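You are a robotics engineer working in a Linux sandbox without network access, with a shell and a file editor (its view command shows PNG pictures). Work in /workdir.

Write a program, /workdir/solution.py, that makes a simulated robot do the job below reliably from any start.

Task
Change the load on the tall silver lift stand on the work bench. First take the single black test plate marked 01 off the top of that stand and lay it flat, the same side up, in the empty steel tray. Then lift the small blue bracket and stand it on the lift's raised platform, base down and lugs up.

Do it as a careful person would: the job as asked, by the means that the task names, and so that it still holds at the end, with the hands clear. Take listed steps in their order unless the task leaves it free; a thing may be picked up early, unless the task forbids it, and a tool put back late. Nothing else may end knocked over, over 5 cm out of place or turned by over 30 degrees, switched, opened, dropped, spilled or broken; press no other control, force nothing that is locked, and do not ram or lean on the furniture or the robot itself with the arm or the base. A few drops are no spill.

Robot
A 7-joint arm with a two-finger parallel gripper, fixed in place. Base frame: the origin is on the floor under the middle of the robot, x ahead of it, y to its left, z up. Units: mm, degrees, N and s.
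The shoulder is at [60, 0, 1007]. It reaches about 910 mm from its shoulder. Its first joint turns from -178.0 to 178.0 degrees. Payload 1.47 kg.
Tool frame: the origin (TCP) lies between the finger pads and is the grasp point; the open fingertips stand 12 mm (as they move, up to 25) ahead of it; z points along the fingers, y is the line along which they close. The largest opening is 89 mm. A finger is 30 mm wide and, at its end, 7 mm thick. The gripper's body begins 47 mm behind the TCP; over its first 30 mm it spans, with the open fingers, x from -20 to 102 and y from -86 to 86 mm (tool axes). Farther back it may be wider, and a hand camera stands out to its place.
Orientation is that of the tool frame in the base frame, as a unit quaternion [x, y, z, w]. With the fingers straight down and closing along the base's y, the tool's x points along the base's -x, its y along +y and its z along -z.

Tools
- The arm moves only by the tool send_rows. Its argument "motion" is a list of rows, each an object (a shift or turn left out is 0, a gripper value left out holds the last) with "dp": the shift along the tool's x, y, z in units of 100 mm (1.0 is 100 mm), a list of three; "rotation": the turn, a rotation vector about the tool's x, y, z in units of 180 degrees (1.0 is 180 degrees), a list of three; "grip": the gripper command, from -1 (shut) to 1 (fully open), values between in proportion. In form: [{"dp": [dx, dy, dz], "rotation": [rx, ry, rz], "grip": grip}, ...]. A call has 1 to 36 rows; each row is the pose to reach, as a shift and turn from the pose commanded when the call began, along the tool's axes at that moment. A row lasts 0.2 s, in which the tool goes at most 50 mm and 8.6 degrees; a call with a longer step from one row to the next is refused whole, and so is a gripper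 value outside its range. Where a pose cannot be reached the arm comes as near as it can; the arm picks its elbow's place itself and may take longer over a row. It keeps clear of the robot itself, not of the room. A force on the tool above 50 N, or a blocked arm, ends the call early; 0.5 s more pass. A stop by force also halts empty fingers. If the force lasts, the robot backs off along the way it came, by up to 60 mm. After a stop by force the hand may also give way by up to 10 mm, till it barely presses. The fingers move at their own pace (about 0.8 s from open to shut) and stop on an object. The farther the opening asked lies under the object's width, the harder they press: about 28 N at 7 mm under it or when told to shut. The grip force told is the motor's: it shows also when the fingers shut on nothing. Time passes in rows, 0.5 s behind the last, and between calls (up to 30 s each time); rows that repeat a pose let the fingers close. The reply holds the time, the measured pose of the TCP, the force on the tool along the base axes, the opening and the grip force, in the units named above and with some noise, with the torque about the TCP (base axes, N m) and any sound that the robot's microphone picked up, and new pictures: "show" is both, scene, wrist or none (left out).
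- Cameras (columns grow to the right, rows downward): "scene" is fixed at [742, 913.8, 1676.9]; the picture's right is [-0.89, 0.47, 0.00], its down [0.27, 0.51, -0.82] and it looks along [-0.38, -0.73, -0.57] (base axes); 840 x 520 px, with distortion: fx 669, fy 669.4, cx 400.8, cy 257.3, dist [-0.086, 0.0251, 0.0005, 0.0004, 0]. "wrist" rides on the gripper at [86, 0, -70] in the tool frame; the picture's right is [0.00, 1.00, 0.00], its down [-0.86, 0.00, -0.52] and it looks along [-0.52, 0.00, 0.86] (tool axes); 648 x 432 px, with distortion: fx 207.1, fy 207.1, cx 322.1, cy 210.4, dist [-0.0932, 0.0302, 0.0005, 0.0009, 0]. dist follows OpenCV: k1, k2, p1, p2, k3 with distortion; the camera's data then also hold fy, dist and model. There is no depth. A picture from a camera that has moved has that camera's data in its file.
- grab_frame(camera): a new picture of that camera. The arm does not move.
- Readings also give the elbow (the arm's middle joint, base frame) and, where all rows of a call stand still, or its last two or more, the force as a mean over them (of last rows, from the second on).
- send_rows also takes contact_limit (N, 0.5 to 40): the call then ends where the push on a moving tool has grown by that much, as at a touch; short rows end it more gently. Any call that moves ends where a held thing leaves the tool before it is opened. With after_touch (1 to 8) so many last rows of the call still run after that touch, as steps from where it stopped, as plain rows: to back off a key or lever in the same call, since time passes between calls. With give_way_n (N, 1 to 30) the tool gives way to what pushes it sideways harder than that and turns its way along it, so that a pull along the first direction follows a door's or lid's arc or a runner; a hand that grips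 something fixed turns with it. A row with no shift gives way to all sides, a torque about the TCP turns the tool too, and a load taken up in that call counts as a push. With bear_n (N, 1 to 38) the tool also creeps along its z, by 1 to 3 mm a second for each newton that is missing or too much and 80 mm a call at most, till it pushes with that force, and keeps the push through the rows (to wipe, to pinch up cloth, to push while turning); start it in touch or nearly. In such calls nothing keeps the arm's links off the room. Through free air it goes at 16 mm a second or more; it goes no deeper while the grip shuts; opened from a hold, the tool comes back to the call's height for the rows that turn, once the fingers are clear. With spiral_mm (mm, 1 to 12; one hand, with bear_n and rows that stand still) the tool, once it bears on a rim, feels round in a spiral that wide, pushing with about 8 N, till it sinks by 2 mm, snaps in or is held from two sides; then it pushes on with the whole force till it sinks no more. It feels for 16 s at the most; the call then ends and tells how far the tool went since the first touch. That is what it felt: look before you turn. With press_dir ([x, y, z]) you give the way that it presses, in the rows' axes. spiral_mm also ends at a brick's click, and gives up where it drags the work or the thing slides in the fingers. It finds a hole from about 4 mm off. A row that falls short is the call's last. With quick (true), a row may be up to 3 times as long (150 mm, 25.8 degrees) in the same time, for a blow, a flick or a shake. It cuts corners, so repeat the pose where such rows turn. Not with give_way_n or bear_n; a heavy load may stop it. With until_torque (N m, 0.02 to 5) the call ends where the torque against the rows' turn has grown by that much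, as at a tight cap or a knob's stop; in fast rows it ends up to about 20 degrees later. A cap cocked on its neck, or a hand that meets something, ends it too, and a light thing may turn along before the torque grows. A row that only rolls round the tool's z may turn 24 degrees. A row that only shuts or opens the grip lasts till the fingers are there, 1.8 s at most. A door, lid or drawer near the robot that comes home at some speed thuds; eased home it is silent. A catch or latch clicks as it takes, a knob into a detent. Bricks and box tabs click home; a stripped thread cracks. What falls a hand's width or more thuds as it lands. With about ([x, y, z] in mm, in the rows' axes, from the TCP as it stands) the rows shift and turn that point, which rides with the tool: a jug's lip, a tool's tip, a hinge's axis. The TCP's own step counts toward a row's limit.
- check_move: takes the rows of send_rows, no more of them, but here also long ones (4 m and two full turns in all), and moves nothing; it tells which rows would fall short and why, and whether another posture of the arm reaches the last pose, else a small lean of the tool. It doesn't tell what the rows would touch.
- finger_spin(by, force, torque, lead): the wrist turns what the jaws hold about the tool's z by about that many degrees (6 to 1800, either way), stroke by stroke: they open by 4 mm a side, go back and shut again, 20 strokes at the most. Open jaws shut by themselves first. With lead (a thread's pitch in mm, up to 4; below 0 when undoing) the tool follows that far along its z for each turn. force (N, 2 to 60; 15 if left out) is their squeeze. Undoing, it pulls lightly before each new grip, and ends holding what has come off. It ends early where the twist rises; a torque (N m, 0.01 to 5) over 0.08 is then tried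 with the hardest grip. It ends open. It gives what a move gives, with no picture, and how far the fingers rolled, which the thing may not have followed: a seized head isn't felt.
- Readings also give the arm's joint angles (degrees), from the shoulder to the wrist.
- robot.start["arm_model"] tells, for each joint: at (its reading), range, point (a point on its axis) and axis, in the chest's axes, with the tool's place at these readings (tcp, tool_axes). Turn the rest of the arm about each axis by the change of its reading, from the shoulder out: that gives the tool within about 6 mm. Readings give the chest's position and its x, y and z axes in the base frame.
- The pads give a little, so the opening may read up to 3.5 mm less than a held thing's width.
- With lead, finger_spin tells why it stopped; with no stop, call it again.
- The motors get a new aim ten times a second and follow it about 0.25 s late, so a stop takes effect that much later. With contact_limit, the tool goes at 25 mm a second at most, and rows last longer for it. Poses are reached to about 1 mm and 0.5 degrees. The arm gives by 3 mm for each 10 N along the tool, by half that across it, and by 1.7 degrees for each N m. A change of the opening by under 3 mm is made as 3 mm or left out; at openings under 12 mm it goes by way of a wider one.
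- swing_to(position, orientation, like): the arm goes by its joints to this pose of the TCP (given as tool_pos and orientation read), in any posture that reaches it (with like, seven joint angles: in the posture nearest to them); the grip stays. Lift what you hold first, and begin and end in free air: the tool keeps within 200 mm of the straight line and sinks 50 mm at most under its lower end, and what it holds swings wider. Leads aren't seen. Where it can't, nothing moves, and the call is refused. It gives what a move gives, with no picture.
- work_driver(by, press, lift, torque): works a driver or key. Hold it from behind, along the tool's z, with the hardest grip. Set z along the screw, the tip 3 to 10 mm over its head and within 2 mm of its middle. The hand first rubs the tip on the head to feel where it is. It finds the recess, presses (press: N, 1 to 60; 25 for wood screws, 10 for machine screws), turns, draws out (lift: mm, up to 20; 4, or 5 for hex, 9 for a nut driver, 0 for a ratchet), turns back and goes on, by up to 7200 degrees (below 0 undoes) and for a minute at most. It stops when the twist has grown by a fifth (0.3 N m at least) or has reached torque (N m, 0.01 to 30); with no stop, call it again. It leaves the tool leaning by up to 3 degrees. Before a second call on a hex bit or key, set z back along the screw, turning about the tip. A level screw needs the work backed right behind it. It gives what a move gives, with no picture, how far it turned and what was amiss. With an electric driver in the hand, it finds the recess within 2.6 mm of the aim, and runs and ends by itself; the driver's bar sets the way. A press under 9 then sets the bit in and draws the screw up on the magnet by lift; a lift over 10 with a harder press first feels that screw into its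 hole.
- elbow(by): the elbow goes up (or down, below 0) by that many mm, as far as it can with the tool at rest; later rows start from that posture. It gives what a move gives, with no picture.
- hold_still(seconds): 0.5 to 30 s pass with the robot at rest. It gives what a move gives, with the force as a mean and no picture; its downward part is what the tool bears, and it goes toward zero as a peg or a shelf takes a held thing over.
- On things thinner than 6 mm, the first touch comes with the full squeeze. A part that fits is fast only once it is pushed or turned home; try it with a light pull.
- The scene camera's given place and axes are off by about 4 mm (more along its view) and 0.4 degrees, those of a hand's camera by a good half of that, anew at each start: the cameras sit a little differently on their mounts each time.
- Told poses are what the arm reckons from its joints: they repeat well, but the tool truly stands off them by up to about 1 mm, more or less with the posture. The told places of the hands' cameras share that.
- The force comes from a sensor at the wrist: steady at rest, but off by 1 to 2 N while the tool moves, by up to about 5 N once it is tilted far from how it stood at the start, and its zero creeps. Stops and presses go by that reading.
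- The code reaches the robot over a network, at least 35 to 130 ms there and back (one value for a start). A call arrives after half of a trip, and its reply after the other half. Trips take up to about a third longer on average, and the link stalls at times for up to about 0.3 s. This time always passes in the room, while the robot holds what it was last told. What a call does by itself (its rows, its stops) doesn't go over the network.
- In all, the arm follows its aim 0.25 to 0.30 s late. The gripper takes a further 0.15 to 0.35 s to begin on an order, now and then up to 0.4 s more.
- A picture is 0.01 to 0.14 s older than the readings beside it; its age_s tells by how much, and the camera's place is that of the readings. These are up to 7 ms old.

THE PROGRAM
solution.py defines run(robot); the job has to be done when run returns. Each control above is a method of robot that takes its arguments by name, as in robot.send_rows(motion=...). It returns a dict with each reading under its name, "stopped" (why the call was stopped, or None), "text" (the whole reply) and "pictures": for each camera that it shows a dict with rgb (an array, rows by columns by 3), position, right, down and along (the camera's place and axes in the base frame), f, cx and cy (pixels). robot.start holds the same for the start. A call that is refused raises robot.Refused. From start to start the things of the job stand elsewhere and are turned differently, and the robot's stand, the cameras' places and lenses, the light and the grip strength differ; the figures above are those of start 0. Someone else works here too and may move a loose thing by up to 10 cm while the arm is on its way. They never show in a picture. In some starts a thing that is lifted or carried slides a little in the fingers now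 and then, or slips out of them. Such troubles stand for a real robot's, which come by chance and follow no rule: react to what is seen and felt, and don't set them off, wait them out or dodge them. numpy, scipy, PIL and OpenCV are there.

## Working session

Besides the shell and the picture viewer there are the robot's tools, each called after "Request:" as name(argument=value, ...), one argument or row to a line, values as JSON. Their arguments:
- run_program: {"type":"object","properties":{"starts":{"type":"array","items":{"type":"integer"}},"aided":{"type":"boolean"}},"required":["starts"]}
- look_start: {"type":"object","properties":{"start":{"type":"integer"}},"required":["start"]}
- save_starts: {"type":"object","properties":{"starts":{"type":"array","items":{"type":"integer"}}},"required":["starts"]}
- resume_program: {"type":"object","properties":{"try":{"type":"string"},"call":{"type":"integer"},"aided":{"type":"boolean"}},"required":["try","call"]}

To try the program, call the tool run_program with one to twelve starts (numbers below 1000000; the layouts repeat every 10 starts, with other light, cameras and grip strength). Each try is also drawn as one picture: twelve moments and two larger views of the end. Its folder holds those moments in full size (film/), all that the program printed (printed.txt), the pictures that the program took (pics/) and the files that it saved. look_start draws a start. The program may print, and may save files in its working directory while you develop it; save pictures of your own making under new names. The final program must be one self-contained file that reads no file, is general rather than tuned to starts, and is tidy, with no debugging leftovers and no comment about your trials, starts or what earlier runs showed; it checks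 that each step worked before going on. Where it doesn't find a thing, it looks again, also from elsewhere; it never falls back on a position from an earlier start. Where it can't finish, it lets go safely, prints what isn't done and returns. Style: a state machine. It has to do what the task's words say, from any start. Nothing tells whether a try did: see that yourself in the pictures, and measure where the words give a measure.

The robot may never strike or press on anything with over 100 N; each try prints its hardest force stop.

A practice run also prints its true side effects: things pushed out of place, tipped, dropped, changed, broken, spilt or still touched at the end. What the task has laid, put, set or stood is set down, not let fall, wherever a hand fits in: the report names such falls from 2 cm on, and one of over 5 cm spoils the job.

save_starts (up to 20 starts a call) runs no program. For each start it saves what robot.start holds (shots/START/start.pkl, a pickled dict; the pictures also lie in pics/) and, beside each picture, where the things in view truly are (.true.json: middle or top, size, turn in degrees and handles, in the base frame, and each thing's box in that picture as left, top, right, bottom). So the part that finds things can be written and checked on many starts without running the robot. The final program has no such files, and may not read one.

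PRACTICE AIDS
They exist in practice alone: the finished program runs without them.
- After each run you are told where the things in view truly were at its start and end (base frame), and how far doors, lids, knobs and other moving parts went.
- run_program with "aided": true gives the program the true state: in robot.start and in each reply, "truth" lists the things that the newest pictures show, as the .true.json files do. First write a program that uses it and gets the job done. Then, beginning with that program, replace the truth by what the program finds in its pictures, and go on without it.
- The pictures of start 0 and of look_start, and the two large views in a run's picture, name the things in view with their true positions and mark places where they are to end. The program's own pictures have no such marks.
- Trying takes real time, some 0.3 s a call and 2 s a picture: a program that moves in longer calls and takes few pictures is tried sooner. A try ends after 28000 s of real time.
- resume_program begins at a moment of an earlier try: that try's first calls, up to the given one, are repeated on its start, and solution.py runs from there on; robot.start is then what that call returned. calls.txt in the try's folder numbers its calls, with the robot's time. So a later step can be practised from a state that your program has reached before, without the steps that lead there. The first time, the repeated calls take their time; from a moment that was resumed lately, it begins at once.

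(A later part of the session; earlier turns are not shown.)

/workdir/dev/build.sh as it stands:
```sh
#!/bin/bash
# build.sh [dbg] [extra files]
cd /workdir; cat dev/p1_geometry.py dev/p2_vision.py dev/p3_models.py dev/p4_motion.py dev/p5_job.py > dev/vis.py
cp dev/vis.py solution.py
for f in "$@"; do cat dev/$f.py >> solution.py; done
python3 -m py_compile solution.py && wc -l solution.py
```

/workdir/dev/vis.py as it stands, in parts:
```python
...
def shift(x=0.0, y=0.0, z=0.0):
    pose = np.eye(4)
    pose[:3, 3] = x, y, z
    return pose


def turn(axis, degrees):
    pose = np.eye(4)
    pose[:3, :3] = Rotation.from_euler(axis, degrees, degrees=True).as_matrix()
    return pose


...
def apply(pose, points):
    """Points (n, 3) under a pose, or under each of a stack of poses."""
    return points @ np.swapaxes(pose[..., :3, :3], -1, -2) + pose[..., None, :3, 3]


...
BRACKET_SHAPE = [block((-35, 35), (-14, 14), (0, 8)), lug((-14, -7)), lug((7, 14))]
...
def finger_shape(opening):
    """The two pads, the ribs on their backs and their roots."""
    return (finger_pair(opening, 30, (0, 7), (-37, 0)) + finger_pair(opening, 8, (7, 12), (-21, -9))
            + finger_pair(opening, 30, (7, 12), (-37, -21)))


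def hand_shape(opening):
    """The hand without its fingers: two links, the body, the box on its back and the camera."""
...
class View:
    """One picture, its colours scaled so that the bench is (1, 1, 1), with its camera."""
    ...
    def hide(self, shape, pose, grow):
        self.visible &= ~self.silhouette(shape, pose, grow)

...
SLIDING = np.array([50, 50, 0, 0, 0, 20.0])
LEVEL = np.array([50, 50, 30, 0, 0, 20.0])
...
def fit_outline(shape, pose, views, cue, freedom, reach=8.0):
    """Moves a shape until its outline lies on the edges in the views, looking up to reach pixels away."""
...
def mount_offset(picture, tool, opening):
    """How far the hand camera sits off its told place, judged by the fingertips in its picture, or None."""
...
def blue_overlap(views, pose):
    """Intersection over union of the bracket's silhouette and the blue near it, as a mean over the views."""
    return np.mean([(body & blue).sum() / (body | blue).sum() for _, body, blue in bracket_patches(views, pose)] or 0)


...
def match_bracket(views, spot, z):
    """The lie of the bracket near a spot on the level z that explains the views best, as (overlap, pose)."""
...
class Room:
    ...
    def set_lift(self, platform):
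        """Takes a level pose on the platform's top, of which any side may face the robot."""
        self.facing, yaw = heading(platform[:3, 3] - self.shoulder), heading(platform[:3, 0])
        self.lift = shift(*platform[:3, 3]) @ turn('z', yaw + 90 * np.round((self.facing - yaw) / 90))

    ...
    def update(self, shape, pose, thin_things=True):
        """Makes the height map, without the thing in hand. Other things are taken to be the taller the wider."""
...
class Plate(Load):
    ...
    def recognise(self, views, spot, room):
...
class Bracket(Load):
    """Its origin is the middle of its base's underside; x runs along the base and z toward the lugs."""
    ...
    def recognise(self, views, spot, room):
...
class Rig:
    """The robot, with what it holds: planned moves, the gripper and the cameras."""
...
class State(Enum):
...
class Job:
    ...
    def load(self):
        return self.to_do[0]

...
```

```bash
cd /workdir; ls shots | tr '\n' ' '; python3 - <<'E'
import json, glob
for f in sorted(glob.glob('shots/*/pics/*scene*.true.json'), key=lambda f: int(f.split('/')[1])):
    d = json.load(open(f))
    items = d if isinstance(d, list) else d.get('things', d)
    for t in items:
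        if 'bracket' in t.get('name', ''): print(f.split('/')[1], {k: v for k, v in t.items() if k != 'box'})
E
```

```text
0 1 10 11 12 123 13 14 15 16 168 17 178 18 19 2 200 201 202 203 204 205 206 207 208 209 210 211 212 213 214 215 216 217 218 219 220 221 222 223 224 225 226 227 228 229 230 231 232 233 234 235 236 237 238 239 240 241 242 243 244 245 246 247 248 249 250 251 252 253 254 255 256 257 258 259 260 261 262 263 264 265 266 267 268 269 270 271 272 273 274 275 276 277 278 279 3 4 5 6 7 8 9 0 {'name': 'small blue bracket', 'centre': [533.0, 88.0, 919.0], 'size': [70.0, 28.0, 38.0], 'yaw': 169.0, 'tilt': 0, 'foot_top_z': [900.0, 938.0]}
1 {'name': 'small blue bracket', 'centre': [332.0, 133.0, 919.0], 'size': [70.0, 28.0, 38.0], 'yaw': 26.0, 'tilt': 0, 'foot_top_z': [900.0, 938.0]}
2 {'name': 'small blue bracket', 'centre': [407.0, 91.0, 919.0], 'size': [70.0, 28.0, 38.0], 'yaw': 141.0, 'tilt': 0, 'foot_top_z': [900.0, 938.0]}
3 {'name': 'small blue bracket', 'centre': [394.0, 180.0, 919.0], 'size': [70.0, 28.0, 38.0], 'yaw': 42.0, 'tilt': 0, 'foot_top_z': [900.0, 938.0]}
4 {'name': 'small blue bracket', 'centre': [573.0, -15.0, 919.0], 'size': [70.0, 28.0, 38.0], 'yaw': 7.0, 'tilt': 0, 'foot_top_z': [900.0, 938.0]}
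5 {'name': 'small blue bracket', 'centre': [532.0, 77.0, 919.0], 'size': [70.0, 28.0, 38.0], 'yaw': -17.0, 'tilt': 0, 'foot_top_z': [900.0, 938.0]}
6 {'name': 'small blue bracket', 'centre': [245.0, 234.0, 919.0], 'size': [70.0, 28.0, 38.0], 'yaw': -140.0, 'tilt': 0, 'foot_top_z': [900.0, 938.0]}
7 {'name': 'small blue bracket', 'centre': [472.0, -52.0, 919.0], 'size': [70.0, 28.0, 38.0], 'yaw': -61.0, 'tilt': 0, 'foot_top_z': [900.0, 938.0]}
8 {'name': 'small blue bracket', 'centre': [321.0, 270.0, 919.0], 'size': [70.0, 28.0, 38.0], 'yaw': -34.0, 'tilt': 0, 'foot_top_z': [900.0, 938.0]}
9 {'name': 'small blue bracket', 'centre': [354.0, 35.0, 919.0], 'size': [70.0, 28.0, 38.0], 'yaw': -57.0, 'tilt': 0, 'foot_top_z': [900.0, 938.0]}
10 {'name': 'small blue bracket', 'centre': [533.0, 88.0, 919.0], 'size': [70.0, 28.0, 38.0], 'yaw': 169.0, 'tilt': 0, 'foot_top_z': [900.0, 938.0]}
11 {'name': 'small blue bracket', 'centre': [332.0, 133.0, 919.0], 'size': [70.0, 28.0, 38.0], 'yaw': 26.0, 'tilt': 0, 'foot_top_z': [900.0, 938.0]}
12 {'name': 'small blue bracket', 'centre': [407.0, 91.0, 919.0], 'size': [70.0, 28.0, 38.0], 'yaw': 141.0, 'tilt': 0, 'foot_top_z': [900.0, 938.0]}
13 {'name': 'small blue bracket', 'centre': [394.0, 180.0, 919.0], 'size': [70.0, 28.0, 38.0], 'yaw': 42.0, 'tilt': 0, 'foot_top_z': [900.0, 938.0]}
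14 {'name': 'small blue bracket', 'centre': [573.0, -15.0, 919.0], 'size': [70.0, 28.0, 38.0], 'yaw': 7.0, 'tilt': 0, 'foot_top_z': [900.0, 938.0]}
15 {'name': 'small blue bracket', 'centre': [532.0, 77.0, 919.0], 'size': [70.0, 28.0, 38.0], 'yaw': -17.0, 'tilt': 0, 'foot_top_z': [900.0, 938.0]}
16 {'name': 'small blue bracket', 'centre': [245.0, 234.0, 919.0], 'size': [70.0, 28.0, 38.0], 'yaw': -140.0, 'tilt': 0, 'foot_top_z': [900.0, 938.0]}
17 {'name': 'small blue bracket', 'centre': [472.0, -52.0, 919.0], 'size': [70.0, 28.0, 38.0], 'yaw': -61.0, 'tilt': 0, 'foot_top_z': [900.0, 938.0]}
18 {'name': 'small blue bracket', 'centre': [321.0, 270.0, 919.0], 'size': [70.0, 28.0, 38.0], 'yaw': -34.0, 'tilt': 0, 'foot_top_z': [900.0, 938.0]}
19 {'name': 'small blue bracket', 'centre': [354.0, 35.0, 919.0], 'size': [70.0, 28.0, 38.0], 'yaw': -57.0, 'tilt': 0, 'foot_top_z': [900.0, 938.0]}
123 {'name': 'small blue bracket', 'centre': [394.0, 180.0, 919.0], 'size': [70.0, 28.0, 38.0], 'yaw': 42.0, 'tilt': 0, 'foot_top_z': [900.0, 938.0]}
168 {'name': 'small blue bracket', 'centre': [321.0, 270.0, 919.0], 'size': [70.0, 28.0, 38.0], 'yaw': -34.0, 'tilt': 0, 'foot_top_z': [900.0, 938.0]}
178 {'name': 'small blue bracket', 'centre': [321.0, 270.0, 919.0], 'size': [70.0, 28.0, 38.0], 'yaw': -34.0, 'tilt': 0, 'foot_top_z': [900.0, 938.0]}
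200 {'name': 'small blue bracket', 'centre': [533.0, 88.0, 919.0], 'size': [70.0, 28.0, 38.0], 'yaw': 169.0, 'tilt': 0, 'foot_top_z': [900.0, 938.0]}
201 {'name': 'small blue bracket', 'centre': [332.0, 133.0, 919.0], 'size': [70.0, 28.0, 38.0], 'yaw': 26.0, 'tilt': 0, 'foot_top_z': [900.0, 938.0]}
202 {'name': 'small blue bracket', 'centre': [407.0, 91.0, 919.0], 'size': [70.0, 28.0, 38.0], 'yaw': 141.0, 'tilt': 0, 'foot_top_z': [900.0, 938.0]}
203 {'name': 'small blue bracket', 'centre': [394.0, 180.0, 919.0], 'size': [70.0, 28.0, 38.0], 'yaw': 42.0, 'tilt': 0, 'foot_top_z': [900.0, 938.0]}
204 {'name': 'small blue bracket', 'centre': [573.0, -15.0, 919.0], 'size': [70.0, 28.0, 38.0], 'yaw': 7.0, 'tilt': 0, 'foot_top_z': [900.0, 938.0]}
205 {'name': 'small blue bracket', 'centre': [532.0, 77.0, 919.0], 'size': [70.0, 28.0, 38.0], 'yaw': -17.0, 'tilt': 0, 'foot_top_z': [900.0, 938.0]}
206 {'name': 'small blue bracket', 'centre': [245.0, 234.0, 919.0], 'size': [70.0, 28.0, 38.0], 'yaw': -140.0, 'tilt': 0, 'foot_top_z': [900.0, 938.0]}
207 {'name': 'small blue bracket', 'centre': [472.0, -52.0, 919.0], 'size': [70.0, 28.0, 38.0], 'yaw': -61.0, 'tilt': 0, 'foot_top_z': [900.0, 938.0]}
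208 {'name': 'small blue bracket', 'centre': [321.0, 270.0, 919.0], 'size': [70.0, 28.0, 38.0], 'yaw': -34.0, 'tilt': 0, 'foot_top_z': [900.0, 938.0]}
209 {'name': 'small blue bracket', 'centre': [354.0, 35.0, 919.0], 'size': [70.0, 28.0, 38.0], 'yaw': -57.0, 'tilt': 0, 'foot_top_z': [900.0, 938.0]}
210 {'name': 'small blue bracket', 'centre': [533.0, 88.0, 919.0], 'size': [70.0, 28.0, 38.0], 'yaw': 169.0, 'tilt': 0, 'foot_top_z': [900.0, 938.0]}
211 {'name': 'small blue bracket', 'centre': [332.0, 133.0, 919.0], 'size': [70.0, 28.0, 38.0], 'yaw': 26.0, 'tilt': 0, 'foot_top_z': [900.0, 938.0]}
212 {'name': 'small blue bracket', 'centre': [407.0, 91.0, 919.0], 'size': [70.0, 28.0, 38.0], 'yaw': 141.0, 'tilt': 0, 'foot_top_z': [900.0, 938.0]}
213 {'name': 'small blue bracket', 'centre': [394.0, 180.0, 919.0], 'size': [70.0, 28.0, 38.0], 'yaw': 42.0, 'tilt': 0, 'foot_top_z': [900.0, 938.0]}
214 {'name': 'small blue bracket', 'centre': [573.0, -15.0, 919.0], 'size': [70.0, 28.0, 38.0], 'yaw': 7.0, 'tilt': 0, 'foot_top_z': [900.0, 938.0]}
215 {'name': 'small blue bracket', 'centre': [532.0, 77.0, 919.0], 'size': [70.0, 28.0, 38.0], 'yaw': -17.0, 'tilt': 0, 'foot_top_z': [900.0, 938.0]}
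216 {'name': 'small blue bracket', 'centre': [245.0, 234.0, 919.0], 'size': [70.0, 28.0, 38.0], 'yaw': -140.0, 'tilt': 0, 'foot_top_z': [900.0, 938.0]}
217 {'name': 'small blue bracket', 'centre': [472.0, -52.0, 919.0], 'size': [70.0, 28.0, 38.0], 'yaw': -61.0, 'tilt': 0, 'foot_top_z': [900.0, 938.0]}
218 {'name': 'small blue bracket', 'centre': [321.0, 270.0, 919.0], 'size': [70.0, 28.0, 38.0], 'yaw': -34.0, 'tilt': 0, 'foot_top_z': [900.0, 938.0]}
219 {'name': 'small blue bracket', 'centre': [354.0, 35.0, 919.0], 'size': [70.0, 28.0, 38.0], 'yaw': -57.0, 'tilt': 0, 'foot_top_z': [900.0, 938.0]}
220 {'name': 'small blue bracket', 'centre': [533.0, 88.0, 919.0], 'size': [70.0, 28.0, 38.0], 'yaw': 169.0, 'tilt': 0, 'foot_top_z': [900.0, 938.0]}
221 {'name': 'small blue bracket', 'centre': [332.0, 133.0, 919.0], 'size': [70.0, 28.0, 38.0], 'yaw': 26.0, 'tilt': 0, 'foot_top_z': [900.0, 938.0]}
222 {'name': 'small blue bracket', 'centre': [407.0, 91.0, 919.0], 'size': [70.0, 28.0, 38.0], 'yaw': 141.0, 'tilt': 0, 'foot_top_z': [900.0, 938.0]}
223 {'name': 'small blue bracket', 'centre': [394.0, 180.0, 919.0], 'size': [70.0, 28.0, 38.0], 'yaw': 42.0, 'tilt': 0, 'foot_top_z': [900.0, 938.0]}
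224 {'name': 'small blue bracket', 'centre': [573.0, -15.0, 919.0], 'size': [70.0, 28.0, 38.0], 'yaw': 7.0, 'tilt': 0, 'foot_top_z': [900.0, 938.0]}
225 {'name': 'small blue bracket', 'centre': [532.0, 77.0, 919.0], 'size': [70.0, 28.0, 38.0], 'yaw': -17.0, 'tilt': 0, 'foot_top_z': [900.0, 938.0]}
226 {'name': 'small blue bracket', 'centre': [245.0, 234.0, 919.0], 'size': [70.0, 28.0, 38.0], 'yaw': -140.0, 'tilt': 0, 'foot_top_z': [900.0, 938.0]}
227 {'name': 'small blue bracket', 'centre': [472.0, -52.0, 919.0], 'size': [70.0, 28.0, 38.0], 'yaw': -61.0, 'tilt': 0, 'foot_top_z': [900.0, 938.0]}
228 {'name': 'small blue bracket', 'centre': [321.0, 270.0, 919.0], 'size': [70.0, 28.0, 38.0], 'yaw': -34.0, 'tilt': 0, 'foot_top_z': [900.0, 938.0]}
229 {'name': 'small blue bracket', 'centre': [354.0, 35.0, 919.0], 'size': [70.0, 28.0, 38.0], 'yaw': -57.0, 'tilt': 0, 'foot_top_z': [900.0, 938.0]}
230 {'name': 'small blue bracket', 'centre': [533.0, 88.0, 919.0], 'size': [70.0, 28.0, 38.0], 'yaw': 169.0, 'tilt': 0, 'foot_top_z': [900.0, 938.0]}
231 {'name': 'small blue bracket', 'centre': [332.0, 133.0, 919.0], 'size': [70.0, 28.0, 38.0], 'yaw': 26.0, 'tilt': 0, 'foot_top_z': [900.0, 938.0]}
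232 {'name': 'small blue bracket', 'centre': [407.0, 91.0, 919.0], 'size': [70.0, 28.0, 38.0], 'yaw': 141.0, 'tilt': 0, 'foot_top_z': [900.0, 938.0]}
233 {'name': 'small blue bracket', 'centre': [394.0, 180.0, 919.0], 'size': [70.0, 28.0, 38.0], 'yaw': 42.0, 'tilt': 0, 'foot_top_z': [900.0, 938.0]}
234 {'name': 'small blue bracket', 'centre': [573.0, -15.0, 919.0], 'size': [70.0, 28.0, 38.0], 'yaw': 7.0, 'tilt': 0, 'foot_top_z': [900.0, 938.0]}
235 {'name': 'small blue bracket', 'centre': [532.0, 77.0, 919.0], 'size': [70.0, 28.0, 38.0], 'yaw': -17.0, 'tilt': 0, 'foot_top_z': [900.0, 938.0]}
236 {'name': 'small blue bracket', 'centre': [245.0, 234.0, 919.0], 'size': [70.0, 28.0, 38.0], 'yaw': -140.0, 'tilt': 0, 'foot_top_z': [900.0, 938.0]}
237 {'name': 'small blue bracket', 'centre': [472.0, -52.0, 919.0], 'size': [70.0, 28.0, 38.0], 'yaw': -61.0, 'tilt': 0, 'foot_top_z': [900.0, 938.0]}
238 {'name': 'small blue bracket', 'centre': [321.0, 270.0, 919.0], 'size': [70.0, 28.0, 38.0], 'yaw': -34.0, 'tilt': 0, 'foot_top_z': [900.0, 938.0]}
239 {'name': 'small blue bracket', 'centre': [354.0, 35.0, 919.0], 'size': [70.0, 28.0, 38.0], 'yaw': -57.0, 'tilt': 0, 'foot_top_z': [900.0, 938.0]}
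240 {'name': 'small blue bracket', 'centre': [533.0, 88.0, 919.0], 'size': [70.0, 28.0, 38.0], 'yaw': 169.0, 'tilt': 0, 'foot_top_z': [900.0, 938.0]}
241 {'name': 'small blue bracket', 'centre': [332.0, 133.0, 919.0], 'size': [70.0, 28.0, 38.0], 'yaw': 26.0, 'tilt': 0, 'foot_top_z': [900.0, 938.0]}
242 {'name': 'small blue bracket', 'centre': [407.0, 91.0, 919.0], 'size': [70.0, 28.0, 38.0], 'yaw': 141.0, 'tilt': 0, 'foot_top_z': [900.0, 938.0]}
243 {'name': 'small blue bracket', 'centre': [394.0, 180.0, 919.0], 'size': [70.0, 28.0, 38.0], 'yaw': 42.0, 'tilt': 0, 'foot_top_z': [900.0, 938.0]}
244 {'name': 'small blue bracket', 'centre': [573.0, -15.0, 919.0], 'size': [70.0, 28.0, 38.0], 'yaw': 7.0, 'tilt': 0, 'foot_top_z': [900.0, 938.0]}
245 {'name': 'small blue bracket', 'centre': [532.0, 77.0, 919.0], 'size': [70.0, 28.0, 38.0], 'yaw': -17.0, 'tilt': 0, 'foot_top_z': [900.0, 938.0]}
246 {'name': 'small blue bracket', 'centre': [245.0, 234.0, 919.0], 'size': [70.0, 28.0, 38.0], 'yaw': -140.0, 'tilt': 0, 'foot_top_z': [900.0, 938.0]}
247 {'name': 'small blue bracket', 'centre': [472.0, -52.0, 919.0], 'size': [70.0, 28.0, 38.0], 'yaw': -61.0, 'tilt': 0, 'foot_top_z': [900.0, 938.0]}
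248 {'name': 'small blue bracket', 'centre': [321.0, 270.0, 919.0], 'size': [70.0, 28.0, 38.0], 'yaw': -34.0, 'tilt': 0, 'foot_top_z': [900.0, 938.0]}
249 {'name': 'small blue bracket', 'centre': [354.0, 35.0, 919.0], 'size': [70.0, 28.0, 38.0], 'yaw': -57.0, 'tilt': 0, 'foot_top_z': [900.0, 938.0]}
250 {'name': 'small blue bracket', 'centre': [533.0, 88.0, 919.0], 'size': [70.0, 28.0, 38.0], 'yaw': 169.0, 'tilt': 0, 'foot_top_z': [900.0, 938.0]}
251 {'name': 'small blue bracket', 'centre': [332.0, 133.0, 919.0], 'size': [70.0, 28.0, 38.0], 'yaw': 26.0, 'tilt': 0, 'foot_top_z': [900.0, 938.0]}
252 {'name': 'small blue bracket', 'centre': [407.0, 91.0, 919.0], 'size': [70.0, 28.0, 38.0], 'yaw': 141.0, 'tilt': 0, 'foot_top_z': [900.0, 938.0]}
253 {'name': 'small blue bracket', 'centre': [394.0, 180.0, 919.0], 'size': [70.0, 28.0, 38.0], 'yaw': 42.0, 'tilt': 0, 'foot_top_z': [900.0, 938.0]}
254 {'name': 'small blue bracket', 'centre': [573.0, -15.0, 919.0], 'size': [70.0, 28.0, 38.0], 'yaw': 7.0, 'tilt': 0, 'foot_top_z': [900.0, 938.0]}
255 {'name': 'small blue bracket', 'centre': [532.0, 77.0, 919.0], 'size': [70.0, 28.0, 38.0], 'yaw': -17.0, 'tilt': 0, 'foot_top_z': [900.0, 938.0]}
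256 {'name': 'small blue bracket', 'centre': [245.0, 234.0, 919.0], 'size': [70.0, 28.0, 38.0], 'yaw': -140.0, 'tilt': 0, 'foot_top_z': [900.0, 938.0]}
257 {'name': 'small blue bracket', 'centre': [472.0, -52.0, 919.0], 'size': [70.0, 28.0, 38.0], 'yaw': -61.0, 'tilt': 0, 'foot_top_z': [900.0, 938.0]}
258 {'name': 'small blue bracket', 'centre': [321.0, 270.0, 919.0], 'size': [70.0, 28.0, 38.0], 'yaw': -34.0, 'tilt': 0, 'foot_top_z': [900.0, 938.0]}
259 {'name': 'small blue bracket', 'centre': [354.0, 35.0, 919.0], 'size': [70.0, 28.0, 38.0], 'yaw': -57.0, 'tilt': 0, 'foot_top_z': [900.0, 938.0]}
260 {'name': 'small blue bracket', 'centre': [533.0, 88.0, 919.0], 'size': [70.0, 28.0, 38.0], 'yaw': 169.0, 'tilt': 0, 'foot_top_z': [900.0, 938.0]}
261 {'name': 'small blue bracket', 'centre': [332.0, 133.0, 919.0], 'size': [70.0, 28.0, 38.0], 'yaw': 26.0, 'tilt': 0, 'foot_top_z': [900.0, 938.0]}
262 {'name': 'small blue bracket', 'centre': [407.0, 91.0, 919.0], 'size': [70.0, 28.0, 38.0], 'yaw': 141.0, 'tilt': 0, 'foot_top_z': [900.0, 938.0]}
263 {'name': 'small blue bracket', 'centre': [394.0, 180.0, 919.0], 'size': [70.0, 28.0, 38.0], 'yaw': 42.0, 'tilt': 0, 'foot_top_z': [900.0, 938.0]}
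264 {'name': 'small blue bracket', 'centre': [573.0, -15.0, 919.0], 'size': [70.0, 28.0, 38.0], 'yaw': 7.0, 'tilt': 0, 'foot_top_z': [900.0, 938.0]}
265 {'name': 'small blue bracket', 'centre': [532.0, 77.0, 919.0], 'size': [70.0, 28.0, 38.0], 'yaw': -17.0, 'tilt': 0, 'foot_top_z': [900.0, 938.0]}
266 {'name': 'small blue bracket', 'centre': [245.0, 234.0, 919.0], 'size': [70.0, 28.0, 38.0], 'yaw': -140.0, 'tilt': 0, 'foot_top_z': [900.0, 938.0]}
267 {'name': 'small blue bracket', 'centre': [472.0, -52.0, 919.0], 'size': [70.0, 28.0, 38.0], 'yaw': -61.0, 'tilt': 0, 'foot_top_z': [900.0, 938.0]}
268 {'name': 'small blue bracket', 'centre': [321.0, 270.0, 919.0], 'size': [70.0, 28.0, 38.0], 'yaw': -34.0, 'tilt': 0, 'foot_top_z': [900.0, 938.0]}
269 {'name': 'small blue bracket', 'centre': [354.0, 35.0, 919.0], 'size': [70.0, 28.0, 38.0], 'yaw': -57.0, 'tilt': 0, 'foot_top_z': [900.0, 938.0]}
270 {'name': 'small blue bracket', 'centre': [533.0, 88.0, 919.0], 'size': [70.0, 28.0, 38.0], 'yaw': 169.0, 'tilt': 0, 'foot_top_z': [900.0, 938.0]}
271 {'name': 'small blue bracket', 'centre': [332.0, 133.0, 919.0], 'size': [70.0, 28.0, 38.0], 'yaw': 26.0, 'tilt': 0, 'foot_top_z': [900.0, 938.0]}
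272 {'name': 'small blue bracket', 'centre': [407.0, 91.0, 919.0], 'size': [70.0, 28.0, 38.0], 'yaw': 141.0, 'tilt': 0, 'foot_top_z': [900.0, 938.0]}
273 {'name': 'small blue bracket', 'centre': [394.0, 180.0, 919.0], 'size': [70.0, 28.0, 38.0], 'yaw': 42.0, 'tilt': 0, 'foot_top_z': [900.0, 938.0]}
274 {'name': 'small blue bracket', 'centre': [573.0, -15.0, 919.0], 'size': [70.0, 28.0, 38.0], 'yaw': 7.0, 'tilt': 0, 'foot_top_z': [900.0, 938.0]}
275 {'name': 'small blue bracket', 'centre': [532.0, 77.0, 919.0], 'size': [70.0, 28.0, 38.0], 'yaw': -17.0, 'tilt': 0, 'foot_top_z': [900.0, 938.0]}
276 {'name': 'small blue bracket', 'centre': [245.0, 234.0, 919.0], 'size': [70.0, 28.0, 38.0], 'yaw': -140.0, 'tilt': 0, 'foot_top_z': [900.0, 938.0]}
277 {'name': 'small blue bracket', 'centre': [472.0, -52.0, 919.0], 'size': [70.0, 28.0, 38.0], 'yaw': -61.0, 'tilt': 0, 'foot_top_z': [900.0, 938.0]}
278 {'name': 'small blue bracket', 'centre': [321.0, 270.0, 919.0], 'size': [70.0, 28.0, 38.0], 'yaw': -34.0, 'tilt': 0, 'foot_top_z': [900.0, 938.0]}
279 {'name': 'small blue bracket', 'centre': [355.0, 36.0, 919.0], 'size': [70.0, 28.0, 38.0], 'yaw': -58.0, 'tilt': 0, 'foot_top_z': [900.0, 938.0]}
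```

```bash
cd /workdir/dev; cat > t_178.py <<'E'
import sys, json, importlib, pickle, glob, numpy as np, cv2
V = importlib.import_module(sys.argv[1]); globals().update({k: getattr(V, k) for k in dir(V) if not k.startswith('__')})
R = '/workdir/runs/058_start178/pics/'
def pic(n):
    d = json.load(open(f'{R}{n:03d}_wrist.json')); d['rgb'] = cv2.imread(f'{R}{n:03d}_wrist.png')[..., ::-1].copy(); return d
st = pickle.load(open('/workdir/shots/178/start.pkl', 'rb'))
class Rb: start = st
rig = Rig(Rb)
def tool_of(p):
    c = shift(*p['position']); c[:3, :3] = np.array([p['right'], p['down'], p['along']]).T
    return c @ np.linalg.inv(rig.camera)
offs = []
for n in (4, 7, 12, 16, 29, 32, 101, 104, 111, 131, 136):
    p = pic(n); o = mount_offset(p, tool_of(p), 88.7); print(n, o if o is None else np.round(o, 2))
    if o is not None: offs.append(o)
off = np.median(offs[:5], axis=0)
for offset in (np.zeros(3), off):
    views = [View(pic(n), offset) for n in (104, 111)]
    spot = np.array([571, 450, 917.])
    ov, pose = match_bracket(views, spot, 900)
    print('offset', np.round(offset, 1), ov, np.round(apply(pose, np.array([[0, 0, 19.]])), 1))
    for n in (104, 111, 125, 148, 176, 198):
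        v = View(pic(n), offset)
        out = []
        for fr in (SLIDING, LEVEL, np.array([50, 50, 2, 0, 0, 20.])):
            fit = fit_outline(BRACKET_SHAPE, pose, [v], 'warmth', fr, 12)
            out.append(f'{fit.support:.2f} {np.round(apply(fit.pose, np.array([[0, 0, 19.]]))[0], 1)} ov {blue_overlap([v], fit.pose):.2f}')
        print(n, ' | '.join(out))
E
python3 t_178.py vis
```

```text
4 [ 0.42  2.64 -4.68]
7 [ 0.33  2.67 -4.53]
12 [ 0.44  2.67 -9.38]
16 [ 0.43  2.68 -9.46]
29 [ 0.34  2.71 -4.49]
32 [ 0.36  2.74 -4.45]
101 [ 0.33  2.72 -4.45]
104 [ 0.36  2.71 -4.51]
111 [ 0.35  2.68 -4.6 ]
131 [ 0.36  2.71 -4.6 ]
136 [ 0.31  2.68 -4.56]
offset [0. 0. 0.] 0.7977600798145794 [[568.2 452.7 914. ]]
104 0.74 [565.9 451.8 914. ] ov 0.79 | 1.00 [570.3 453.  904.1] ov 0.83 | 0.98 [568.6 452.5 908.2] ov 0.83
111 0.68 [569.3 451.5 914. ] ov 0.81 | 0.97 [575.4 450.3 905.9] ov 0.88 | 0.95 [573.2 451.  908.6] ov 0.86
125 0.42 [567.1 448.5 914. ] ov 0.80 | 0.97 [574.9 452.5 907.2] ov 0.90 | 0.98 [574.5 452.2 907.7] ov 0.90
148 0.42 [567.2 448.4 914. ] ov 0.80 | 0.99 [575.2 452.5 907.1] ov 0.91 | 0.98 [574.7 452.2 907.5] ov 0.90
176 0.45 [567.4 448.4 914. ] ov 0.80 | 0.98 [575.3 452.5 906.7] ov 0.91 | 0.98 [574.7 452.1 907.3] ov 0.89
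198 0.45 [567.3 448.4 914. ] ov 0.79 | 0.99 [575.1 452.6 906.8] ov 0.90 | 0.99 [574.7 452.3 907.2] ov 0.89
offset [ 0.4  2.7 -4.7] 0.7995534392653083 [[566.4 450.  914. ]]
104 0.83 [564.9 449.1 914. ] ov 0.81 | 1.00 [567.7 450.  907.6] ov 0.83 | 0.99 [566.7 449.6 910.1] ov 0.83
111 0.88 [566.3 452.5 914. ] ov 0.83 | 0.97 [570.7 451.2 908.2] ov 0.88 | 0.97 [569.2 451.7 910.1] ov 0.87
125 0.95 [569.7 449.1 914. ] ov 0.87 | 0.97 [572.2 450.9 911.6] ov 0.90 | 0.97 [572.  450.8 911.7] ov 0.90
148 0.91 [569.9 449.1 914. ] ov 0.87 | 0.99 [572.4 450.9 911.4] ov 0.91 | 0.99 [572.2 450.8 911.6] ov 0.91
176 0.92 [569.5 448.9 914. ] ov 0.85 | 0.98 [572.5 450.9 911.1] ov 0.91 | 0.99 [572.2 450.8 911.3] ov 0.90
198 0.95 [569.6 449.  914. ] ov 0.86 | 0.99 [572.4 451.  911.1] ov 0.90 | 0.98 [572.2 450.9 911.3] ov 0.89
```

```bash
cd /workdir/dev; cat >> t_178.py <<'E'
print('---')
for n in (12, 16):
    p = pic(n)
    for op in (84, 85, 85.8, 86.5, 87.5): print(n, op, np.round(mount_offset(p, tool_of(p), op), 2))
def view(n, op, offset):
    p = pic(n); v = View(p, offset); v.hide(finger_shape(op) + hand_shape(op)[:3], tool_of(p), 3); return v
room = rig.room; room.set_lift(shift(597, 514, 1213) @ turn('z', 38)); room.tray = shift(204, 421, 900)
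b = Bracket()
for a, c, h in ((104, 111, 125), (131, 136, 148), (153, 161, 176), (182, 187, 198), (213, 216, 221)):
    views = [view(n, 88.7, off) for n in (a, c)]
    pose = b.recognise(views, np.array([566, 450, 914.]), room)
    t = tool_of(pic(h))
    print(a, np.round(apply(pose, np.array([[0, 0, 19.]]))[0], 1), np.round(pose[2, :3], 2), 'tool', np.round(t[:3, 3]), np.round(t[2, :3], 2))
    for op in (48, 54, 86):
        fit = fit_outline(BRACKET_SHAPE, pose, [view(h, op, off)], 'warmth', SLIDING, 12); print('   ', op, round(fit.support, 2), round(fit.seen, 2))
E
python3 t_178.py vis | sed -n '/---/,$p'; sed -n 1,60p dbg.py
```

```text
---
12 84 [ 0.32  2.66 -1.73]
12 85 [ 0.33  2.65 -3.34]
12 85.8 [ 0.35  2.65 -4.66]
12 86.5 [ 0.36  2.62 -5.82]
12 87.5 [ 0.39  2.64 -7.44]
16 84 [ 0.32  2.69 -1.78]
16 85 [ 0.34  2.68 -3.39]
16 85.8 [ 0.34  2.67 -4.72]
16 86.5 [ 0.35  2.65 -5.89]
16 87.5 [ 0.37  2.66 -7.53]
104 [566.3 450.1 914. ] [0. 1. 0.] tool [553. 439. 995.] [-0.57 -0.   -0.82]
    48 0.93 1.0
    54 0.93 1.0
    86 0.93 1.0
131 [567.3 450.4 908.2] [ 0.01  1.   -0.02] tool [554. 439. 996.] [-0.57  0.   -0.82]
    48 0.91 1.0
    54 0.91 1.0
    86 0.91 1.0
153 [566.  449.3 914. ] [0. 1. 0.] tool [553. 439. 995.] [-0.58 -0.   -0.82]
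    48 0.93 1.0
    54 0.93 1.0
    86 0.93 1.0
182 [566.5 448.6 914. ] [0. 1. 0.] tool [553. 438. 996.] [-0.57 -0.   -0.82]
    48 0.95 1.0
    54 0.95 1.0
    86 0.95 1.0
213 [564.5 450.1 914. ] [0. 1. 0.] tool [552. 439. 995.] [-0.57  0.   -0.82]
    48 0.89 1.0
    54 0.89 1.0
    86 0.89 1.0


# ================================================================ DEV ONLY
import time as _time, traceback as _tb
np.set_printoptions(precision=1, suppress=True, linewidth=170)
TRUTH = {}; LAST = {'n': 0, 'state': []}
import pickle as _pk
def _platen():
    return (TRUTH.get('lift platen') or {}).get('now')
_look = Rig.look
def _new_look(rig):
    g0 = rig.grip; v = _look(rig); LAST['n'] += 1; job = LAST['job']
    print(f"    view {LAST['n']:03d}", '' if not rig.held else f"held {_desc(rig.held_pose)} change {np.round(difference(g0.tool, rig.grip.tool), 1).tolist()}" + _tr('black test plate' if rig.held is job.plate else 'small blue bracket'))
    _pk.dump(dict(pic=LAST['pic'], tool=rig.pose, opening=rig.opening, held=rig.held and rig.held.name, held_pose=rig.held and rig.held_pose, grip0=g0 and g0.tool,
                  offsets=list(rig.offsets), truth=dict(TRUTH), state=list(LAST['state']), lift=rig.room.lift, tray=rig.room.tray,
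                  plate=job.plate.pose, bracket=job.bracket.pose), open(f"v_{LAST['n']:03d}.pkl", 'wb'))
    return v
Rig.look = _new_look
class _Spy:
    def __init__(s, robot):
        s.r = robot; s.start = robot.start; s.Refused = robot.Refused; s.note(robot.start)
    def note(s, rep):
        for t in rep.get('truth') or []: TRUTH[t['name']] = t
        return rep
    def __getattr__(s, name):
        def f(**k):
            try: rep = s.note(getattr(s.r, name)(**k))
            except s.Refused as e: print('    REFUSED', name, e); raise
            if name == 'check_move':
                if 'every row' not in rep['text']: print('    check:', rep['text'][:150])
            elif name == 'grab_frame': LAST['pic'] = rep['pictures'][k['camera']]; LAST['camera'] = k['camera']
            else: print(f"    {name[:5]} n={len(k.get('motion', []))} t={rep['time_s']} p={rep['tool_pos']} F={rep['wrist_force']} w={rep['opening']} g={rep.get('gripper_force')} J={np.round(rep['joint angles']).astype(int).tolist()} L={_platen()} {(rep['stopped'] or '')[:50]}")
            return rep
        return f
def _desc(T): return f"{T[:3,3]} yaw {heading(T[:3,0]):.1f} slope {slope(T):.1f}"
def _tr(n):
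    t = TRUTH.get(n); return '' if not t else f" TRUE {t.get('centre', t.get('top'))} {t.get('yaw')} tilt {t.get('tilt')} {t.get('foot_top_z')}"
def _wrap(name):
    old = getattr(Job, name)
    def new(self, *a, **k):
        t0 = _time.process_time(); name.startswith('refit') or print(f'>> {name}'); LAST['state'].append(name)
        try: return old(self, *a, **k)
        finally:
            LAST['state'].pop()
            l = self.to_do[0] if self.to_do else self.bracket
            if name in ('check', 'inspect') and l is self.bracket and l.pose is None: l = self.plate
            if l.pose is not None and name not in ('refit_tray', 'refit_platform'): print(f'<< {name} cpu {_time.process_time()-t0:.1f} {l.name} {_desc(l.pose)}' + _tr('black test plate' if l is self.plate else 'small blue bracket'))
            if name in ('survey', 'refit_platform', 'refit_tray', 'find_tray') and self.room.tray is not None and self.room.lift is not None: print('   tray', _desc(self.room.tray), _tr('parts tray'), 'lift', _desc(self.room.lift))
    setattr(Job, name, new)
for _n in 'survey search inspect pick slide carry lower check review give_up find_tray find_lift refit_load refit_platform refit_tray'.split(): _wrap(_n)
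_pp = plan_pick
def plan_pick(rig, load):
    w = _pp(rig, load); z = w.tool[:3, 2]
    print(f'   PLAN pick az {heading(w.tool[:3,0]+z):.0f} tilt {np.degrees(np.arctan2(w.tool[2,0], -z[2])):.0f} width {w.grip.width} at {w.grip.tool[:3,3]} cost {w.cost:.2f} J {w.joints.round()}'); return w
_pl = plan_place
def plan_place(rig, load, aside):
    w = _pl(rig, load, aside); f = w.final; z = w.tool[:3, 2]
    print(f'   PLAN place final {f} {w.tool[:3,3]} az {heading(w.tool[:3,0]+z):.0f} tilt {np.degrees(np.arctan2(w.tool[2,0], -z[2])):.0f} cost {w.cost:.2f} J {w.joints.round()}'); return w
_fo = fit_outline
def fit_outline(shape, pose, views, cue, freedom, reach=8.0):
```

```bash
cd /workdir/dev; python3 - <<'E'
import pickle, glob
for s in (178, 168, 8, 18, 208):
    st = pickle.load(open(f'/workdir/shots/{s}/start.pkl', 'rb')); print(s, st['opening'], st['tool_pos'], st['orientation'], {k: v for k, v in st['pictures']['wrist'].items() if k != 'rgb'})
E
cat ../runs/058_start178/pics/000_wrist.json; echo; cat ../runs/058_start178/pics/004_wrist.json; sed -n 60,100p dbg.py; diff ../runs/058_start178/solution.py final_v5.py && echo same
```

```text
178 88.8 [304.7, 98.2, 1341.8] [-0.001, 1.0, -0.001, -0.001] {'position': array([ 218.4,   98.5, 1411. ]), 'right': array([-0.0024,  1.    , -0.002 ]), 'down': array([0.8577, 0.0032, 0.5142]), 'along': array([ 5.142e-01, -4.000e-04, -8.577e-01]), 'f': 207.1, 'cx': 322.1, 'cy': 210.4, 'fy': 207.1, 'dist': array([-0.0932,  0.0302,  0.0005,  0.0009,  0.    ]), 'model': 'radial', 'age_s': 0.021}
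168 88.8 [298.5, 115.9, 1342.5] [-0.001, 1.0, 0.0, 0.0] {'position': array([ 212.2,  115.3, 1411.9]), 'right': array([-1.8e-03,  1.0e+00,  7.0e-04]), 'down': array([0.8555, 0.0012, 0.5179]), 'along': array([ 0.5179,  0.0016, -0.8555]), 'f': 207.1, 'cx': 322.1, 'cy': 210.4, 'fy': 207.1, 'dist': array([-0.0932,  0.0302,  0.0005,  0.0009,  0.    ]), 'model': 'radial', 'age_s': 0.043}
8 88.8 [99.0, 305.1, 1342.5] [0.0, 1.0, 0.001, 0.001] {'position': array([  13.7,  305.4, 1411.7]), 'right': array([0.0012, 1.    , 0.0034]), 'down': array([ 0.854 , -0.0029,  0.5204]), 'along': array([ 0.5204,  0.0022, -0.854 ]), 'f': 207.1, 'cx': 322.1, 'cy': 210.4, 'fy': 207.1, 'dist': array([-0.0932,  0.0302,  0.0005,  0.0009,  0.    ]), 'model': 'radial', 'age_s': 0.034}
18 88.8 [307.7, 88.6, 1342.3] [0.0, 1.0, 0.0, 0.002] {'position': array([ 221.7,   89. , 1411.5]), 'right': array([-0.0015,  1.    , -0.0011]), 'down': array([0.8547, 0.0019, 0.5191]), 'along': array([ 5.191e-01, -2.000e-04, -8.547e-01]), 'f': 207.1, 'cx': 322.1, 'cy': 210.4, 'fy': 207.1, 'dist': array([-0.0932,  0.0302,  0.0005,  0.0009,  0.    ]), 'model': 'radial', 'age_s': 0.042}
208 88.7 [323.2, 220.6, 1342.7] [0.001, 1.0, 0.001, 0.002] {'position': array([ 237.3,  220.7, 1412.2]), 'right': array([0.0012, 1.    , 0.0015]), 'down': array([ 0.8543, -0.0017,  0.5198]), 'along': array([ 5.198e-01,  7.000e-04, -8.543e-01]), 'f': 207.1, 'cx': 322.1, 'cy': 210.4, 'fy': 207.1, 'dist': array([-0.0932,  0.0302,  0.0005,  0.0009,  0.    ]), 'model': 'radial', 'age_s': 0.041}
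{"position": [218.4, 98.5, 1411.0], "right": [-0.0024, 1.0, -0.002], "down": [0.8577, 0.0032, 0.5142], "along": [0.5142, -0.0004, -0.8577], "f": 207.1, "cx": 322.1, "cy": 210.4, "fy": 207.1, "dist": [-0.0932, 0.0302, 0.0005, 0.0009, 0], "model": "radial", "age_s": 0.021}
{"position": [398.3, 171.8, 1478.4], "right": [0.5518, -0.834, -0.0012], "down": [-0.8241, -0.545, -0.1547], "along": [0.1284, 0.0864, -0.988], "f": 207.1, "cx": 322.1, "cy": 210.4, "fy": 207.1, "dist": [-0.0932, 0.0302, 0.0005, 0.0009, 0], "model": "radial", "age_s": 0.036}def fit_outline(shape, pose, views, cue, freedom, reach=8.0):
    import sys
    f = _fo(shape, pose, views, cue, freedom, reach); who = sys._getframe(1).f_code.co_name
    if who not in ('mount_offset', '<listcomp>', 'match_bracket', 'find_rectangle'): print(f'      fit {who} {cue} support {f.support:.2f} seen {f.seen:.2f} moved {np.round(distance(pose, f.pose), 1)}')
    return f
_mb = match_bracket
def match_bracket(views, spot, z):
    r = _mb(views, spot, z); print(f'      match_bracket {r[0]:.2f} {_desc(r[1])}'); return r
def run(robot):
    job = LAST['job'] = Job(_Spy(robot))
    try: job.run()
    finally: print('\n' * 60, 'END', {k.name: v for k, v in job.tries.items() if v}, 'todo', [l.name for l in job.to_do], ' ' * 3000)
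same
```

```bash
cd /workdir; cat > dev/x_few.py <<'E'
Job.TRIES[State.PICK] = 7
_mo = mount_offset
def mount_offset(picture, tool, opening):
    o = _mo(picture, tool, opening)
    c = shift(*picture['position']); c[:3, :3] = np.array([picture['right'], picture['down'], picture['along']]).T
    print('      OFFSET', None if o is None else np.round(o, 2).tolist(), opening, 'camera in tool', np.round((np.linalg.inv(tool) @ c)[:3, 3], 2).tolist()); return o
E
dev/build.sh dbg x_few
```

```text
1767 solution.py
```

Request:
run_program(
  starts=[178],
  aided=true,
)

```text
start 178: the program ran to its end; ended at 166 s after 94 calls; force stops 0; side effects: none; picture: runs/060_start178/film.png
truly, at the start (base frame, mm): black test plate middle [597.0, 514.0, 1216.0], turned -43.0 degrees; parts tray top [204.0, 421.0, 903.0], turned 170.0 degrees; small blue bracket middle [321.0, 270.0, 919.0], turned -34.0 degrees; lift platen top top [597.0, 514.0, 1213.0], turned -45.0 degrees
truly, at the end (base frame, mm): black test plate middle [206.0, 421.0, 906.0], turned 80.0 degrees; parts tray top [204.0, 421.0, 903.0], turned 170.0 degrees; small blue bracket middle [597.0, 515.0, 1232.0], turned -135.0 degrees; lift platen top top [597.0, 514.0, 1213.0], turned -45.0 degrees; lift platen middle [597.0, 514.0, 1181.0], slid to 99.7 (shut 0.0, open 100.0)
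truly, parts that move: lift platen slides from 0 (shut) to 100 (open) mm: 100 at the start, 99.7 to 100 on the way, 99.7 at the end; air start button slides from 0 (shut) to 3 (open) mm: -0 at the start, -0 to -0 on the way, -0 at the end; air vent button slides from 0 (shut) to 3 (open) mm: -0 at the start, -0 to -0 on the way, -0 at the end; lift lever turns from -25 (shut) to 25 (open) degrees: 25 at the start, 25 to 25 on the way, 25 at the end; pusher slides from 0 (shut) to 112 (open) mm: 0 at the start, 0 to 0 on the way, 0 at the end
```

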